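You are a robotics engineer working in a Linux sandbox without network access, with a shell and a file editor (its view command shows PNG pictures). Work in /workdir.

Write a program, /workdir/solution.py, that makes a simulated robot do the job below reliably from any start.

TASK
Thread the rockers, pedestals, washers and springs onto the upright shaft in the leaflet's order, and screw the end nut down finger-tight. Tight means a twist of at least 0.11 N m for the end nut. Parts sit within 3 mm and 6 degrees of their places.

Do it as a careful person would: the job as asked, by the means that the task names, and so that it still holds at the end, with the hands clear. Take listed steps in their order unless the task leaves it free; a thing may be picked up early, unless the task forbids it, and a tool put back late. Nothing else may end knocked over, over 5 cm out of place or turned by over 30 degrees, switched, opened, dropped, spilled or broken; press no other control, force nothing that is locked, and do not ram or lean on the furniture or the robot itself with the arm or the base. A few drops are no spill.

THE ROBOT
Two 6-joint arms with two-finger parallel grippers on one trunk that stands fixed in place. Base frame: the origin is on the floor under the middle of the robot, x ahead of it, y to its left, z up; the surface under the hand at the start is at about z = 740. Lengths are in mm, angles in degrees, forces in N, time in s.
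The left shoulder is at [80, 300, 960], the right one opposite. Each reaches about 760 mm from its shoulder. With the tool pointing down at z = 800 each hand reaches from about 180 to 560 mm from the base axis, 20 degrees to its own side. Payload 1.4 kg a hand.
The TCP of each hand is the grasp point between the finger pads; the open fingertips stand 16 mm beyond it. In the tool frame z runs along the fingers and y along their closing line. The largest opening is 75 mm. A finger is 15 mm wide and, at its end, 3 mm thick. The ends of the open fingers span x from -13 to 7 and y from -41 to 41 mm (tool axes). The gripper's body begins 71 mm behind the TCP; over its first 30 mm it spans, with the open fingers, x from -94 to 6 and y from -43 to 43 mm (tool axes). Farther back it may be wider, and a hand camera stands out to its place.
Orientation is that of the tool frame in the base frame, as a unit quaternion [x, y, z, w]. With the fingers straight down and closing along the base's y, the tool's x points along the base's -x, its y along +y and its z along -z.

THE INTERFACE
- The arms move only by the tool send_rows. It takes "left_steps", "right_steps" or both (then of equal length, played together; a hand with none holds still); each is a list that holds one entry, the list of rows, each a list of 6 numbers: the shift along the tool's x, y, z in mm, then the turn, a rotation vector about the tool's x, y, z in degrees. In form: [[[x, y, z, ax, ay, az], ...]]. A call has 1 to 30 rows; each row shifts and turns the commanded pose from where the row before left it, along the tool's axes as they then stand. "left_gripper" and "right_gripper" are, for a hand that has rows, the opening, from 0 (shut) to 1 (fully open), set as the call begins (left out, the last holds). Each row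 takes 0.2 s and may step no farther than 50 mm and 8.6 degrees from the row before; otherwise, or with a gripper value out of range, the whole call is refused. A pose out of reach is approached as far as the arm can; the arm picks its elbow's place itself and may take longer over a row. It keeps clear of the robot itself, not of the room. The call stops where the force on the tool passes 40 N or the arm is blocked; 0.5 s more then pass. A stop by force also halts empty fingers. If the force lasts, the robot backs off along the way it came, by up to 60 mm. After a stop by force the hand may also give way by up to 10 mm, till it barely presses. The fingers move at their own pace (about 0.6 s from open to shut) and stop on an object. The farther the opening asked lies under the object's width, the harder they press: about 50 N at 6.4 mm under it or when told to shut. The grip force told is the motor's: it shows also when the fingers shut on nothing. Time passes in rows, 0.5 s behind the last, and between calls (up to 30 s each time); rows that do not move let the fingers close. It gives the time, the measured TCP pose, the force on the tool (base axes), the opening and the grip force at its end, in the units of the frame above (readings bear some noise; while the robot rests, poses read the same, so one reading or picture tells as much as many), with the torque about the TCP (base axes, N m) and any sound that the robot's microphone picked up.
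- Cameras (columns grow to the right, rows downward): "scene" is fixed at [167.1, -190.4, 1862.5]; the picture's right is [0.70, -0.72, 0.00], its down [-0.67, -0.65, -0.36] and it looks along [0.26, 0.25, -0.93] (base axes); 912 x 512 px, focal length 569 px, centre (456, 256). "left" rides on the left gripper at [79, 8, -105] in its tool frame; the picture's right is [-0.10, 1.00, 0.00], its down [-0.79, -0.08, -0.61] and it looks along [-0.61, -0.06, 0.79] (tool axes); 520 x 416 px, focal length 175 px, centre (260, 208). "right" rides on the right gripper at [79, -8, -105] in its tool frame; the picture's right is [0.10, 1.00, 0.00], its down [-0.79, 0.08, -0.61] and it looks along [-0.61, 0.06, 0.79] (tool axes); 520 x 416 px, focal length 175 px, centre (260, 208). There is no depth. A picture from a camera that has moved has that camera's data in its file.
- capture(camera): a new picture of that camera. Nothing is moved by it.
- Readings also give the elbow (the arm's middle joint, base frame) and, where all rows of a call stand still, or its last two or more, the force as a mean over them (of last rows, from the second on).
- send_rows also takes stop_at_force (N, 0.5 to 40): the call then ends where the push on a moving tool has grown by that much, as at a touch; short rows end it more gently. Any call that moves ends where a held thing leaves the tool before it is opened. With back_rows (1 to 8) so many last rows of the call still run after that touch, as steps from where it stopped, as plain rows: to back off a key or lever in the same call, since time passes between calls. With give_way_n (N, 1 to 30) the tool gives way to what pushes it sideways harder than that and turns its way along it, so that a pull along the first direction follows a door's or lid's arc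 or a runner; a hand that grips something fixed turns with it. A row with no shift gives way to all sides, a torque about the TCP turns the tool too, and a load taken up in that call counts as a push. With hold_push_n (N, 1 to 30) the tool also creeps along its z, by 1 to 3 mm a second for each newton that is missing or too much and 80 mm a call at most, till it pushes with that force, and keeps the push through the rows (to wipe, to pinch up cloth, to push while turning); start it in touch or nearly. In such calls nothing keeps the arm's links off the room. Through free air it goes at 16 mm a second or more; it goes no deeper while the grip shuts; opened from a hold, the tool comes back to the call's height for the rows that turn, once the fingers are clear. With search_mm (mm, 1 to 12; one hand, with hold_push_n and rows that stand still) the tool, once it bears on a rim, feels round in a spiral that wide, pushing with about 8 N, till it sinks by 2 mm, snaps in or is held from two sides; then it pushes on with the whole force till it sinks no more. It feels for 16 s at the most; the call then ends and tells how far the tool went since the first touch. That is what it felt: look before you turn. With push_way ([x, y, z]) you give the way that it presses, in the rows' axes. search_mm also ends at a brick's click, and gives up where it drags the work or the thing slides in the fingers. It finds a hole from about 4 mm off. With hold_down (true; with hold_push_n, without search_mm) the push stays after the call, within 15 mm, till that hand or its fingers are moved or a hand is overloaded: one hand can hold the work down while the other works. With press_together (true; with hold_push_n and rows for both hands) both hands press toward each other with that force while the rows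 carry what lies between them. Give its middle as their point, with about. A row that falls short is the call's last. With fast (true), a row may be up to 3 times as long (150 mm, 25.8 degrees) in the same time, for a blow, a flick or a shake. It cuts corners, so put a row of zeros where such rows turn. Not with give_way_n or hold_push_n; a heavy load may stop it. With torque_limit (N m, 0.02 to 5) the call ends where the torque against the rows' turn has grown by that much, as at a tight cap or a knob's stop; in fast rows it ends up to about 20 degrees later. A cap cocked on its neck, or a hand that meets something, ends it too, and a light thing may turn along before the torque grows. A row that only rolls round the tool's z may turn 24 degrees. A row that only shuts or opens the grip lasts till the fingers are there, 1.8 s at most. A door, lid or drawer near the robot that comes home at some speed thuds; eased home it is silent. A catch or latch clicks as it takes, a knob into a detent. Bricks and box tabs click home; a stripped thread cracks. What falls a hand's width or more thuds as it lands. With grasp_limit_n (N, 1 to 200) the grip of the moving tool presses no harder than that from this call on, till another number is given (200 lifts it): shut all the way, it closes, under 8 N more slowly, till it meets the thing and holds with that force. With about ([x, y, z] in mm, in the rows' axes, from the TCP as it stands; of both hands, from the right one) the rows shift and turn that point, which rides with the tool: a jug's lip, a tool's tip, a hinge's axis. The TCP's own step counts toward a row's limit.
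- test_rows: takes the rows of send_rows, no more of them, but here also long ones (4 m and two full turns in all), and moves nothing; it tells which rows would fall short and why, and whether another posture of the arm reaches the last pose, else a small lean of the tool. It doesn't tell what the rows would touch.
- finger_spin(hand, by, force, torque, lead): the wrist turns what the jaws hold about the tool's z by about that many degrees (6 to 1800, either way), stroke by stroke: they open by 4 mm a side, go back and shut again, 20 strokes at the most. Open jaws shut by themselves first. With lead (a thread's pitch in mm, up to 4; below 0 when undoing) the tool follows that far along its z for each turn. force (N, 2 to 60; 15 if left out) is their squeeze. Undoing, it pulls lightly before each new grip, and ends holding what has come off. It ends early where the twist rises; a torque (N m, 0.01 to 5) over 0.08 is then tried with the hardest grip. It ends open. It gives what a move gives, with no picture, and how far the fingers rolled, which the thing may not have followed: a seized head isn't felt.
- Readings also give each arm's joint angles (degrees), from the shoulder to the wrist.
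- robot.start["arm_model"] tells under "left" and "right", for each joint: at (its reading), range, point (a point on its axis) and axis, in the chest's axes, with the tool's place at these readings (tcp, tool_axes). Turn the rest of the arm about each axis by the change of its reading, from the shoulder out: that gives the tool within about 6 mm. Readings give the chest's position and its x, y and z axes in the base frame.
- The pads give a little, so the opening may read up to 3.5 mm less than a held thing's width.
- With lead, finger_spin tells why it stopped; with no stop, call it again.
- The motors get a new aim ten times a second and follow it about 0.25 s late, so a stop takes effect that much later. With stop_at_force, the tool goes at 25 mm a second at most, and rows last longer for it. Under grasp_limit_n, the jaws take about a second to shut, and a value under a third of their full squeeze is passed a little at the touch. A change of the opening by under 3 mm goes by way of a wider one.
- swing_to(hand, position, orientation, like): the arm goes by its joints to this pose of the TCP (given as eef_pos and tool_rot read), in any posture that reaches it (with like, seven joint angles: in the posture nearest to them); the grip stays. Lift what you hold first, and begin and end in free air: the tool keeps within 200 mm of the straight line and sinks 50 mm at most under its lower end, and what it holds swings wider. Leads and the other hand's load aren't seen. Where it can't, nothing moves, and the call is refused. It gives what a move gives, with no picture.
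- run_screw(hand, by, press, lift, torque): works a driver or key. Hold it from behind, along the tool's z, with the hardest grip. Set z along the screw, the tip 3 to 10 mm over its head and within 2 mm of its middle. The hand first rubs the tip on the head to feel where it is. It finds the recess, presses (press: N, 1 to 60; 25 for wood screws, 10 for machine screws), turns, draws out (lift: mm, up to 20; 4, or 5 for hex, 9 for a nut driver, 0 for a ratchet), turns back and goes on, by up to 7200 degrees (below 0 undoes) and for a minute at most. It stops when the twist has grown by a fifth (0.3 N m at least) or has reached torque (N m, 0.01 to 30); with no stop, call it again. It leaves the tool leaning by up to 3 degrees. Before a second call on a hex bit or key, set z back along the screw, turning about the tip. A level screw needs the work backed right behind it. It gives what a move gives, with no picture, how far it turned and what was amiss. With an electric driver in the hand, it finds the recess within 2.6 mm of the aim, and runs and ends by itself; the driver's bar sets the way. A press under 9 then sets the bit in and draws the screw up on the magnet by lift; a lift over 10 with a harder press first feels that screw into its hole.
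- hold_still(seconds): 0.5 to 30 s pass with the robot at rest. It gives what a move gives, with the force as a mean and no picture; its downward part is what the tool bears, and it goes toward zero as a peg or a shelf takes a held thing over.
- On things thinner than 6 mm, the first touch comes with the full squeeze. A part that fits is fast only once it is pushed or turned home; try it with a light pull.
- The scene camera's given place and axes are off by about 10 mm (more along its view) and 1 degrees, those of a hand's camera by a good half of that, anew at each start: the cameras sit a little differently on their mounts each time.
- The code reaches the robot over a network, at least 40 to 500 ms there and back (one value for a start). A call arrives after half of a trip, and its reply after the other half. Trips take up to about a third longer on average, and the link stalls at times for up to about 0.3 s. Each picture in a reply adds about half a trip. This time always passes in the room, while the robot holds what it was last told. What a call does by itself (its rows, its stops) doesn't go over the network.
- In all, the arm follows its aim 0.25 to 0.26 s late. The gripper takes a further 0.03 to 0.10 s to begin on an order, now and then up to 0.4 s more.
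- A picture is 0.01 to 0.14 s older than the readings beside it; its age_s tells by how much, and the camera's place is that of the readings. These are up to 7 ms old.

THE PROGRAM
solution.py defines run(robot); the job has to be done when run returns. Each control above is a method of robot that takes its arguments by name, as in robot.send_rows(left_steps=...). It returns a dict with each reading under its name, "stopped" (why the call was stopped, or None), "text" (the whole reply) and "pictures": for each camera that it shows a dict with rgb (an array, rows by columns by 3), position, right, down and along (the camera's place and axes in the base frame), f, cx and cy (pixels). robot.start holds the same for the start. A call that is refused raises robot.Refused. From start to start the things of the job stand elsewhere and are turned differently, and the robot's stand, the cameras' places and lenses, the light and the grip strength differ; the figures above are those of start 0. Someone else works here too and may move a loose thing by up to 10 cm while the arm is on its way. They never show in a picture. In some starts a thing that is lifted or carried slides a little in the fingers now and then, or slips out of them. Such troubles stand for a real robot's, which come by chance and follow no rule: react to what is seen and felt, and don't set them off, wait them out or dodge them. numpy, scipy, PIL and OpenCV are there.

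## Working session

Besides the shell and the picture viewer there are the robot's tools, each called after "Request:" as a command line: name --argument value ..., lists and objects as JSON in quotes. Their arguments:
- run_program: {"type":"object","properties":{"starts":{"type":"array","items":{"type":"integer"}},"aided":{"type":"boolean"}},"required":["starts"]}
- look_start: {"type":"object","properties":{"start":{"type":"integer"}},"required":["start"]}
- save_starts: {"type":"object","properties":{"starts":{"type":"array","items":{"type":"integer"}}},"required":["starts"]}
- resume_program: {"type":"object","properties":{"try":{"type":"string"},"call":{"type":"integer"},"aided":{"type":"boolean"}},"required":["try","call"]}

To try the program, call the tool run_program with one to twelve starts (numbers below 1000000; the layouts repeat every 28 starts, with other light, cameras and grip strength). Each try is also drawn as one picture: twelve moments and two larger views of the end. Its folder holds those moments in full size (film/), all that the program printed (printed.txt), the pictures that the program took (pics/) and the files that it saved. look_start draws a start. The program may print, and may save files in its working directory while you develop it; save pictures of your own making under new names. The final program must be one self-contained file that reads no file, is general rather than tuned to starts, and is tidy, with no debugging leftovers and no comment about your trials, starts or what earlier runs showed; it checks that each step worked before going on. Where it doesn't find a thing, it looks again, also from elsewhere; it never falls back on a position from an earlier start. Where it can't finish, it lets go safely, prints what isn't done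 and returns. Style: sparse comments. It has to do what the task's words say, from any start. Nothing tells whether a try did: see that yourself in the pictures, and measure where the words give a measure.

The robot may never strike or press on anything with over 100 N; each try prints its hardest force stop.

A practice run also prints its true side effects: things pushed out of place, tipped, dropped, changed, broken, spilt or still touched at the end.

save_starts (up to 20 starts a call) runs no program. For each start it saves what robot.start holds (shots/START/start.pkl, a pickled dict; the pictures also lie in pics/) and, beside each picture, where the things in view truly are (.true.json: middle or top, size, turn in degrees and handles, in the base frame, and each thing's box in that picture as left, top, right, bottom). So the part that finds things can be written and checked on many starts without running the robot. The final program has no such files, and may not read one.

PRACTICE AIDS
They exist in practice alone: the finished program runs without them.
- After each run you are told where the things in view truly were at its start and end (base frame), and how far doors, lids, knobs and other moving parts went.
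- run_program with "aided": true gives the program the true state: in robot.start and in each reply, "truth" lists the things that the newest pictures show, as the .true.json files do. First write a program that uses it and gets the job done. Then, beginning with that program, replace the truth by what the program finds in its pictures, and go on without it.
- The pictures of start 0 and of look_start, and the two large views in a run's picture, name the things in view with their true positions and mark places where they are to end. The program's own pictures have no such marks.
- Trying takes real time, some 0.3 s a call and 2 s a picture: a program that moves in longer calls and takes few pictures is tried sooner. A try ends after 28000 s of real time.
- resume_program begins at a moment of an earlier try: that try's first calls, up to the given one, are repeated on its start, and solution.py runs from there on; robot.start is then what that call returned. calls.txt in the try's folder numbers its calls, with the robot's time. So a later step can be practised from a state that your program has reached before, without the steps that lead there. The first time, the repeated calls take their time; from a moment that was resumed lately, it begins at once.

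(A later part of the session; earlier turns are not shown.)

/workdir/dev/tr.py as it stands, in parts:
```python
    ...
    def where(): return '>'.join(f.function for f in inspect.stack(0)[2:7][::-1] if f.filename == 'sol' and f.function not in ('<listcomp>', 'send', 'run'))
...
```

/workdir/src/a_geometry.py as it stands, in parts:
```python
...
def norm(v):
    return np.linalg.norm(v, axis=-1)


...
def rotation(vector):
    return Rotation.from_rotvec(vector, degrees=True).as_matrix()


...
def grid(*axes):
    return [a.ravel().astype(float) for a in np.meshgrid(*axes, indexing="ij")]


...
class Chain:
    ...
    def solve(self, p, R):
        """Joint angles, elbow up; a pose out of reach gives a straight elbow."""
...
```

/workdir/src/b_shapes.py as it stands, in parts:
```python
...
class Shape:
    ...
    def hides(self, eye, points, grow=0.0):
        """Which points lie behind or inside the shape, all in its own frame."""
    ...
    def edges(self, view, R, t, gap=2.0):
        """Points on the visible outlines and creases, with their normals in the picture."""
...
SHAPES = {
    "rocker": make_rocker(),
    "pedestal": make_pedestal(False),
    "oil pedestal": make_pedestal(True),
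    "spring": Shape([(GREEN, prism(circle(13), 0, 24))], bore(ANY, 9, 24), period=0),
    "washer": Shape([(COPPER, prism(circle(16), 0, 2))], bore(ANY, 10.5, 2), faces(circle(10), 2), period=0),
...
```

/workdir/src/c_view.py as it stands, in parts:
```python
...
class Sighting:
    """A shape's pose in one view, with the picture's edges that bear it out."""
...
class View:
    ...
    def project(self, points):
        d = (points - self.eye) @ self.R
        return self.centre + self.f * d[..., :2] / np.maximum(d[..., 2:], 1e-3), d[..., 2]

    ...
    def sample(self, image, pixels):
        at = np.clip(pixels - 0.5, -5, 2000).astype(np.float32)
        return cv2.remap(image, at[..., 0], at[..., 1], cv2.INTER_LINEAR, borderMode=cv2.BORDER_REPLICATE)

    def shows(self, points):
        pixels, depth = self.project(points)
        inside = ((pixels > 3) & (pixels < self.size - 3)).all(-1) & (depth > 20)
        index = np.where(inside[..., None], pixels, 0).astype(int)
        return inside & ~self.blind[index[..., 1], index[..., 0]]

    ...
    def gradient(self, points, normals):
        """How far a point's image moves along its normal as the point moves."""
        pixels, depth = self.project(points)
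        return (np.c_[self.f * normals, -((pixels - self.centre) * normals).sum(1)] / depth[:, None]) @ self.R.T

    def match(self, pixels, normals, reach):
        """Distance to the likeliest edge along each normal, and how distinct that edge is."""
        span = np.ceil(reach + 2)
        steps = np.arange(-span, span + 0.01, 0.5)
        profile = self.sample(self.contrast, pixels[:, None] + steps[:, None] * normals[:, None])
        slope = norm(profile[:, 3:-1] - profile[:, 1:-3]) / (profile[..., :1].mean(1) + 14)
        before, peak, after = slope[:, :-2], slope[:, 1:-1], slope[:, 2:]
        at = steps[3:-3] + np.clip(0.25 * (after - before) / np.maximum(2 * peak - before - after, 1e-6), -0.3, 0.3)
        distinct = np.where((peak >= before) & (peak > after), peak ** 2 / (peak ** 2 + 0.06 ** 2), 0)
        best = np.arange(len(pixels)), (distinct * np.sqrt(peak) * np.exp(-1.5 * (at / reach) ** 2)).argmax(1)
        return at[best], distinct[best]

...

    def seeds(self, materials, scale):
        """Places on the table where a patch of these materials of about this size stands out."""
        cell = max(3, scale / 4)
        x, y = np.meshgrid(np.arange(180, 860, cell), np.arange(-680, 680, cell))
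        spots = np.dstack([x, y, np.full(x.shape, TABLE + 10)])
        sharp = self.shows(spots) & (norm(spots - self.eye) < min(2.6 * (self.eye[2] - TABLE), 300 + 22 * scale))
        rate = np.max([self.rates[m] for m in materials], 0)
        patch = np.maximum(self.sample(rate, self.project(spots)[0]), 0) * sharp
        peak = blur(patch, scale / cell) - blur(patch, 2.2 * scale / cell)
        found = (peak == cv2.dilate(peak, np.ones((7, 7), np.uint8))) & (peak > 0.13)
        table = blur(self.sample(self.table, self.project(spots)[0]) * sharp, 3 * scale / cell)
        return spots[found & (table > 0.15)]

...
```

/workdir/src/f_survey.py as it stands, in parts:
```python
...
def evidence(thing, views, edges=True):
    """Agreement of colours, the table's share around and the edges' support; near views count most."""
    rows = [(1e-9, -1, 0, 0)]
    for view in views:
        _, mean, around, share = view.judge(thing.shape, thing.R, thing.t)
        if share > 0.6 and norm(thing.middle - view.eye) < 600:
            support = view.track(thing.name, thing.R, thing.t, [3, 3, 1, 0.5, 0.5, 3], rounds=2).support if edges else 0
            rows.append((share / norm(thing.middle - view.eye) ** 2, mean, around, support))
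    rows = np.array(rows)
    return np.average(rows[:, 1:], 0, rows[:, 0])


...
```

```bash
cd /workdir && export OMP_NUM_THREADS=1 && cp -r src /tmp/src_015 && python3 - <<'E'
s=open('src/c_view.py').read()
a=s.index('    def match(self, pixels, normals, reach):'); b=s.index('    def seeds(self')
new='''    def slopes(self, pixels, normals, reach):
        """Steps of half a pixel along each normal, and the relative contrast at them."""
        span = np.ceil(reach + 2)
        steps = np.arange(-span, span + 0.01, 0.5)
        profile = self.sample(self.contrast, pixels[:, None] + steps[:, None] * normals[:, None])
        return steps[2:-2], norm(profile[:, 3:-1] - profile[:, 1:-3]) / (profile[..., :1].mean(1) + 14)

    def match(self, pixels, normals, reach):
        """Distance to the likeliest edge along each normal, and how distinct that edge is."""
        steps, slope = self.slopes(pixels, normals, reach)
        before, peak, after = slope[:, :-2], slope[:, 1:-1], slope[:, 2:]
        at = steps[1:-1] + np.clip(0.25 * (after - before) / np.maximum(2 * peak - before - after, 1e-6), -0.3, 0.3)
        distinct = np.where((peak >= before) & (peak > after), peak ** 2 / (peak ** 2 + 0.06 ** 2), 0)
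        best = np.arange(len(pixels)), (distinct * np.sqrt(peak) * np.exp(-1.5 * (at / reach) ** 2)).argmax(1)
        return at[best], distinct[best]

    def vote(self, pixels, normals, J):
        """The move, within twice the leeway, that lays the most points on edges."""
        _, sizes, ways = np.linalg.svd(J / np.sqrt(len(J)), full_matrices=False)
        counts = np.minimum(np.ceil(3.5 * sizes[:3]), [12, 12, 5]).astype(int)
        moves = np.column_stack(grid(*(np.linspace(-2, 2, 2 * n + 1) for n in counts))) @ ways[:3]
        offsets = np.clip(moves @ J.T, -20, 20)
        steps, slope = self.slopes(pixels, normals, np.abs(offsets).max())
        peak = slope / np.maximum(cv2.dilate(slope, np.ones((1, 5), np.uint8)), 1e-6)
        strength = peak ** 3 * slope ** 2 / (slope ** 2 + 0.08 ** 2)
        votes = strength[np.arange(len(J)), np.round(2 * (offsets - steps[0])).astype(int)].mean(1)
        return moves[(votes - 0.015 * norm(moves) ** 2).argmax()]

    def track(self, name, R, t, spread, screens=(), axes=np.eye(3), reaches=(2.5, 2.0, 1.5)):
        """Moves a shape onto the picture's edges. spread: leeway in mm and degrees along the given axes."""
        shape, seen = SHAPES[name], Sighting(self, name, R, t)
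        basis = np.kron(np.eye(2), axes) * spread
        move = np.zeros(6)
        for reach in (None, *reaches):
            points, normals = shape.edges(self, seen.R, seen.t, 2.0 if reach else 3.0)
            placed = points @ seen.R.T + seen.t
            free = self.shows(placed)
            for screen, Rs, ts in screens:
                free &= ~screen.hides(Rs.T @ (self.eye - ts), (placed - ts) @ Rs, 1.0)
            if free.sum() < 8:
                return Sighting(self, name, R, t)
            points, normals, placed = points[free], normals[free], placed[free]
            pixels = self.project(placed)[0]
            J = self.gradient(placed, normals)
            J = np.c_[J, np.radians(np.cross(placed - seen.t, J))] @ basis
            if reach is None:
                move += self.vote(pixels, normals, J)
            else:
                offset, distinct = self.match(pixels, normals, reach)
                # Rounded edges look a little smaller than they are.
                offset += 0.17 * np.sign(((pixels - self.project(seen.t + seen.R @ shape.middle)[0]) * normals).sum(1))
                step, trust = np.zeros(6), 4 * min(1, 30 / len(points))
                for _ in range(4):
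                    weights = trust * distinct / (1 + ((offset - J @ step) / (0.35 * reach)) ** 2)
                    step = np.linalg.solve((J.T * weights) @ J + np.eye(6), (J.T * weights) @ offset - move)
                move += step
                seen.points, seen.normals, seen.weights = points, normals, weights
                seen.pixels = pixels + offset[:, None] * normals
                seen.support = (distinct * (np.abs(offset - J @ step) < 1)).mean()
            seen.R, seen.t = rotation((basis @ move)[3:]) @ R, t + (basis @ move)[:3]
        return seen

'''
s=s[:a]+new+s[b:]
open('src/c_view.py','w').write(s)
s=open('src/f_survey.py').read()
s=s.replace("[3, 3, 1, 0.5, 0.5, 3], rounds=2).support","[2, 2, 1, 0.5, 0.5, 3], reaches=(1.5,)).support")
open('src/f_survey.py','w').write(s)
E
sed -i 's/return max(\[v.track(t\[.name.\],t\[.R0.\],t0+F@\[a,b,0\],\[3,3,1.2,.7,.7,spin\]) for a,b in .*/return v.track(t["name"],t["R0"],t0,[4,3,1.2,.7,.7,spin],axes=F)/' /tmp/hv.py && time python3 /tmp/hv.py | awk '{printf "%s | ", $0; if (NR%2==0) print ""}'; cat dev/sv.py
```

```text
9 41 rocker s0.51->0.77 m0.7 [-2.9  0.2 -1.5] -1.4 (0.2, 0.6) | 9 112 rocker s0.65->0.64 m0.9 [-0.2 -0.   0.1] -0.7 (0.25, -0.5) | 
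9 135 rocker s0.65->0.67 m0.8 [-1.7  2.6  0.3] -0.6 (0.26, -0.2) | 9 149 rocker s0.63->0.63 m0.6 [ 0.6 -2.  -0.3] 0.3 (0.18, -0.5) | 
9 175 pedest s0.83->0.82 m0.9 [-0.7  1.1  0.2] -0.2 (0.16, -0.7) | 9 242 pedest s0.85->0.84 m0.9 [-0.2  0.7  0.1] -0.2 (0.13, -0.8) | 
9 256 pedest s0.84->0.83 m1.0 [ 1.1  1.8 -0.5] -0.2 (0.38, -0.4) | 9 282 rocker s0.66->0.68 m0.7 [-0.9 -0.1  0.3] -0.4 (0.13, -0.9) | 
9 317 rocker s0.76->0.80 m0.6 [-1.3 -1.2 -1. ] -1.3 (0.35, -1.0) | 9 341 washer s0.42->0.87 m-0.6 [-3.  -0.4 -1.8] 0.0 (0.21, -1.0) | 
9 383 washer s0.90->0.84 m0.9 [-1.2  0.3 -1.6] 0.0 (0.85, 0.6) | 9 409 spring s0.85->0.96 m0.9 [-6.   0.1  1.6] 0.0 (0.46, -1.0) | 
9 436 washer s0.87->0.94 m0.8 [-5.9  0.6  0.3] 0.0 (0.14, -1.0) | 9 461 rocker s0.07->0.12 m-0.4 [-29.4 173.    2.9] 11.2 (0.33, -0.4) | 
11 39 rocker s0.67->0.71 m0.8 [ 1.  -4.3 -0.6] -0.2 (0.36, 0.1) | 11 66 rocker s0.56->0.58 m0.9 [-2.8 -1.9 -0.1] -0.9 (0.07, -0.8) | 
11 92 pedest s0.81->0.82 m0.9 [-1.8  0.2  0.3] -0.1 (0.46, 0.4) | 11 116 rocker s0.43->0.76 m0.4 [-5.3 -5.2 -1.2] -0.9 (0.08, -1.0) | 
11 118 rocker s0.69->0.70 m0.3 [-5.7 -5.  -1.4] -1.0 (0.1, -1.0) | 11 144 washer s0.89->0.82 m0.9 [ 2.1  0.9 -0.1] 0.0 (0.45, -0.2) | 
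11 211 washer s0.89->0.90 m0.8 [-1.2  1.2  1. ] 0.0 (0.6, -0.5) | 11 234 spring s0.79->0.88 m0.9 [-0.9  0.4  2.7] 0.0 (0.24, -0.2) | 
11 258 washer s0.90->0.86 m0.9 [ 1.5  0.1 -0. ] 0.0 (0.23, -0.8) | 11 285 rocker s0.59->0.62 m0.6 [-1.5 -0.6 -0. ] -0.8 (0.3, -0.6) | 
11 353 rocker s0.75->0.73 m0.8 [ 2.7 -0.5 -0.3] -0.4 (0.3, -0.7) | 11 377 oil pe s0.83->0.83 m0.9 [-2.1 -2.1 -0.1] 0.2 (0.26, -0.5) | 
11 392 oil pe s0.37->0.69 m-0.2 [-2.2  0.4 -2.5] 0.3 (0.15, -1.0) | 11 398 oil pe s0.34->0.75 m-0.2 [-2.5  0.5 -2.7] 0.3 (0.19, -0.7) | 
11 404 oil pe s0.26->0.76 m-0.2 [-3.   0.7 -2.9] 0.5 (0.39, 0.3) | 11 410 oil pe s0.38->0.74 m-0.2 [-2.7  0.7 -2.6] 0.4 (0.18, -0.7) | 
11 416 oil pe s0.35->0.74 m-0.2 [-2.6  0.6 -2.8] 0.2 (0.24, -0.4) | 11 422 oil pe s0.34->0.76 m-0.3 [-2.8  0.4 -2.7] 0.6 (0.21, -0.9) | 
5 39 rocker s0.69->0.68 m0.9 [-0.3  2.  -0.1] -0.6 (0.2, -1.0) | 5 43 rocker s0.68->0.69 m0.9 [-0.2  1.6 -0.6] -0.6 (0.18, -0.8) | 
5 68 pedest s0.81->0.82 m0.9 [0.3 2.1 0.9] 0.3 (0.27, -0.2) | 5 138 pedest s0.87->0.87 m0.9 [-0.2  0.3 -0.2] 0.0 (0.13, -0.4) | 
5 153 pedest s0.79->0.83 m1.0 [-5.1  3.1 -2.6] 0.3 (0.28, 1.0) | 5 177 rocker s0.53->0.81 m0.5 [-3.2 -2.5 -1.4] -1.2 (0.08, -0.9) | 
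5 203 washer s0.78->0.89 m-0.8 [-3.2  0.4  0.7] 0.0 (0.19, -0.9) | 5 243 washer s0.89->0.88 m0.7 [-2.2  0.2  0.5] 0.0 (0.84, 0.4) | 
5 267 spring s0.85->0.69 m0.7 [-1.   0.9 -0.2] 0.0 (0.25, -1.0) | 5 291 washer s0.78->0.89 m0.7 [-4.8  1.1  0.5] 0.0 (0.16, -0.6) | 
5 316 rocker s0.70->0.71 m0.9 [ 1.1  0.7 -0.4] -0.6 (0.12, -0.9) | 5 386 rocker s0.85->0.85 m0.9 [-1.3  1.9 -1.7] -1.2 (0.26, -0.4) | 
5 396 rocker s0.87->0.86 m0.9 [-0.4  3.6 -1.8] -0.7 (0.36, -0.5) | 5 406 rocker s0.87->0.87 m0.9 [-0.1  3.8 -1.9] -0.6 (0.43, 0.4) | 
5 416 rocker s0.88->0.88 m0.9 [-0.4  3.3 -2. ] -0.9 (0.53, 0.4) | 5 426 rocker s0.86->0.85 m0.9 [-0.7  3.6 -1.9] -1.0 (0.31, -0.4) | 
5 436 rocker s0.89->0.88 m0.9 [-0.5  3.6 -1.8] -1.0 (0.43, 0.0) | exec(open('/workdir/dev/lib.py').read())
def offline(rb, sv, n=None):
    arms = {a.name: a for a in sv.bench.arms}
    for a in arms.values(): sv.add(a.look(rb.start['pictures'][a.name]))
    done = False; seen_right = False; k = 0
    for name, kw, r in rb.D['log']:
        r = getattr(rb, name)()
        if name == 'capture':
            a = arms[kw['camera']]; k += 1
            if a.name == 'left' and seen_right and not done: sv.register(); done = True
            seen_right |= a.name == 'right'
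            v = a.look(r['pictures'][a.name])
            sv.add(v) if tilt_of(v.tool[1]) < 47 else sv.views.append(v)
            if k >= (n or (16 if '014' in rb.D['dir'] or '013' in rb.D['dir'] else 18)): break
        else:
            for a in arms.values(): a.take(r)
    sv.register()
def check(run, draw=False):
    rb = Replay(run); bench = Bench(rb); sv = Survey(bench); t0 = time.time()
    offline(rb, sv)
    T = [t for t in truths(rb.D, rb.i) if t['name'] in CENTRE]; A = []; B = []; Y = []; bad = []; used = []
    for t in T:
        R, p = truth_pose(t); th = min(bench.things, key=lambda x: norm(x.t - p) + 99 * (x.name in ('rack', 'fixture')))
        if norm(th.t - p) > 45: bad.append(('miss', t['name'], p.round().tolist())); continue
        if th.kind != KIND[t['name']]: bad.append(('kind', t['name'], th.kind))
        A.append(th.t[:2]); B.append(p[:2]); Y.append(wrap(yaw_of(th.R) - t['yaw']) if th.shape.period else np.nan); used.append(th)
    A = np.array(A); B = np.array(B); a = A - A.mean(0); b = B - B.mean(0)
    ang = np.degrees(np.arctan2((a[:, 0] * b[:, 1] - a[:, 1] * b[:, 0]).sum(), (a * b).sum())); res = a @ yawed(ang)[:2, :2].T - b; sc = (res * b).sum() / (b * b).sum()
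    rk = [x for x in bench.things if x.name == 'rocker']
    print(run, 'shift', B.mean(0) - A.mean(0), 'ang %.1f' % ang, 'res rms %.1f max %.1f' % (np.sqrt((res ** 2).sum(1).mean()), norm(res).max()), 'scale %.2f%% rest %.1f' % (100 * sc, np.sqrt(((res - sc * b) ** 2).sum(1).mean())), 'yaw max %.1f' % np.nanmax(np.abs(np.array(Y) + ang)), 'fixyaw %.1f' % wrap(yaw_of(bench.fixture.R) + ang, 180),
          'views', len(sv.views), 'extra', [(x.name, x.t[:2].round().tolist()) for x in bench.things if x not in used and x.name not in ('rack', 'fixture', 'nut', 'washer')], sv.missing(), bad, 't%.0f' % (time.time() - t0))
    print('    shade', np.sort([shade(x, sv.coloured) for x in rk]).astype(float).round(2).tolist(), 'nip', [round(nipple(x, sv.coloured)) for x in bench.things if 'ped' in x.name], 'ev', np.sort([evidence(x, sv.coloured)[2] for x in bench.things])[:3].round(2).tolist(), 'minsee', min(len(x.sightings) for x in bench.things), 'fix', len(bench.fixture.sightings), 'off', [np.abs(a.offsets).max().round(1).item() for a in bench.arms], 'slack', np.abs([v.slack for v in sv.views]).max(0).round(2).tolist())
    c = B.mean(0) - yawed(ang)[:2, :2] @ A.mean(0)
    for a in bench.arms:
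        P0 = a.chain.point[0]; print('    ', a.name, 'J1 %.1f' % (a.offsets[0] + ang * a.chain.axis[0][2]), a.offsets[1:], 'base', yawed(ang) @ (P0 + a.base) + np.r_[c, 0] - P0, a.camera_shift, a.camera_turn)
    if draw:
        ims = [label(overlay(v, [(x.shape, x.R, x.t) for x in bench.things], 1, (0, 0, 520, 300)), str(i)) for i, v in enumerate(sv.views)]
        m = np.dstack([bench.bare * 120, (bench.to_edge > 0) * 120, (bench.to_wall < 0) * 200]).astype(np.uint8)[::-1, ::-1]
        sheet(ims + [cv2.resize(m, None, fx=3, fy=3, interpolation=0)], 4)
    return bench, sv
if __name__ == '__main__':
    for run in sys.argv[2:]: check(run, sys.argv[1] == 'd')
real	0m6.933s
user	0m6.584s
sys	0m0.344s
```

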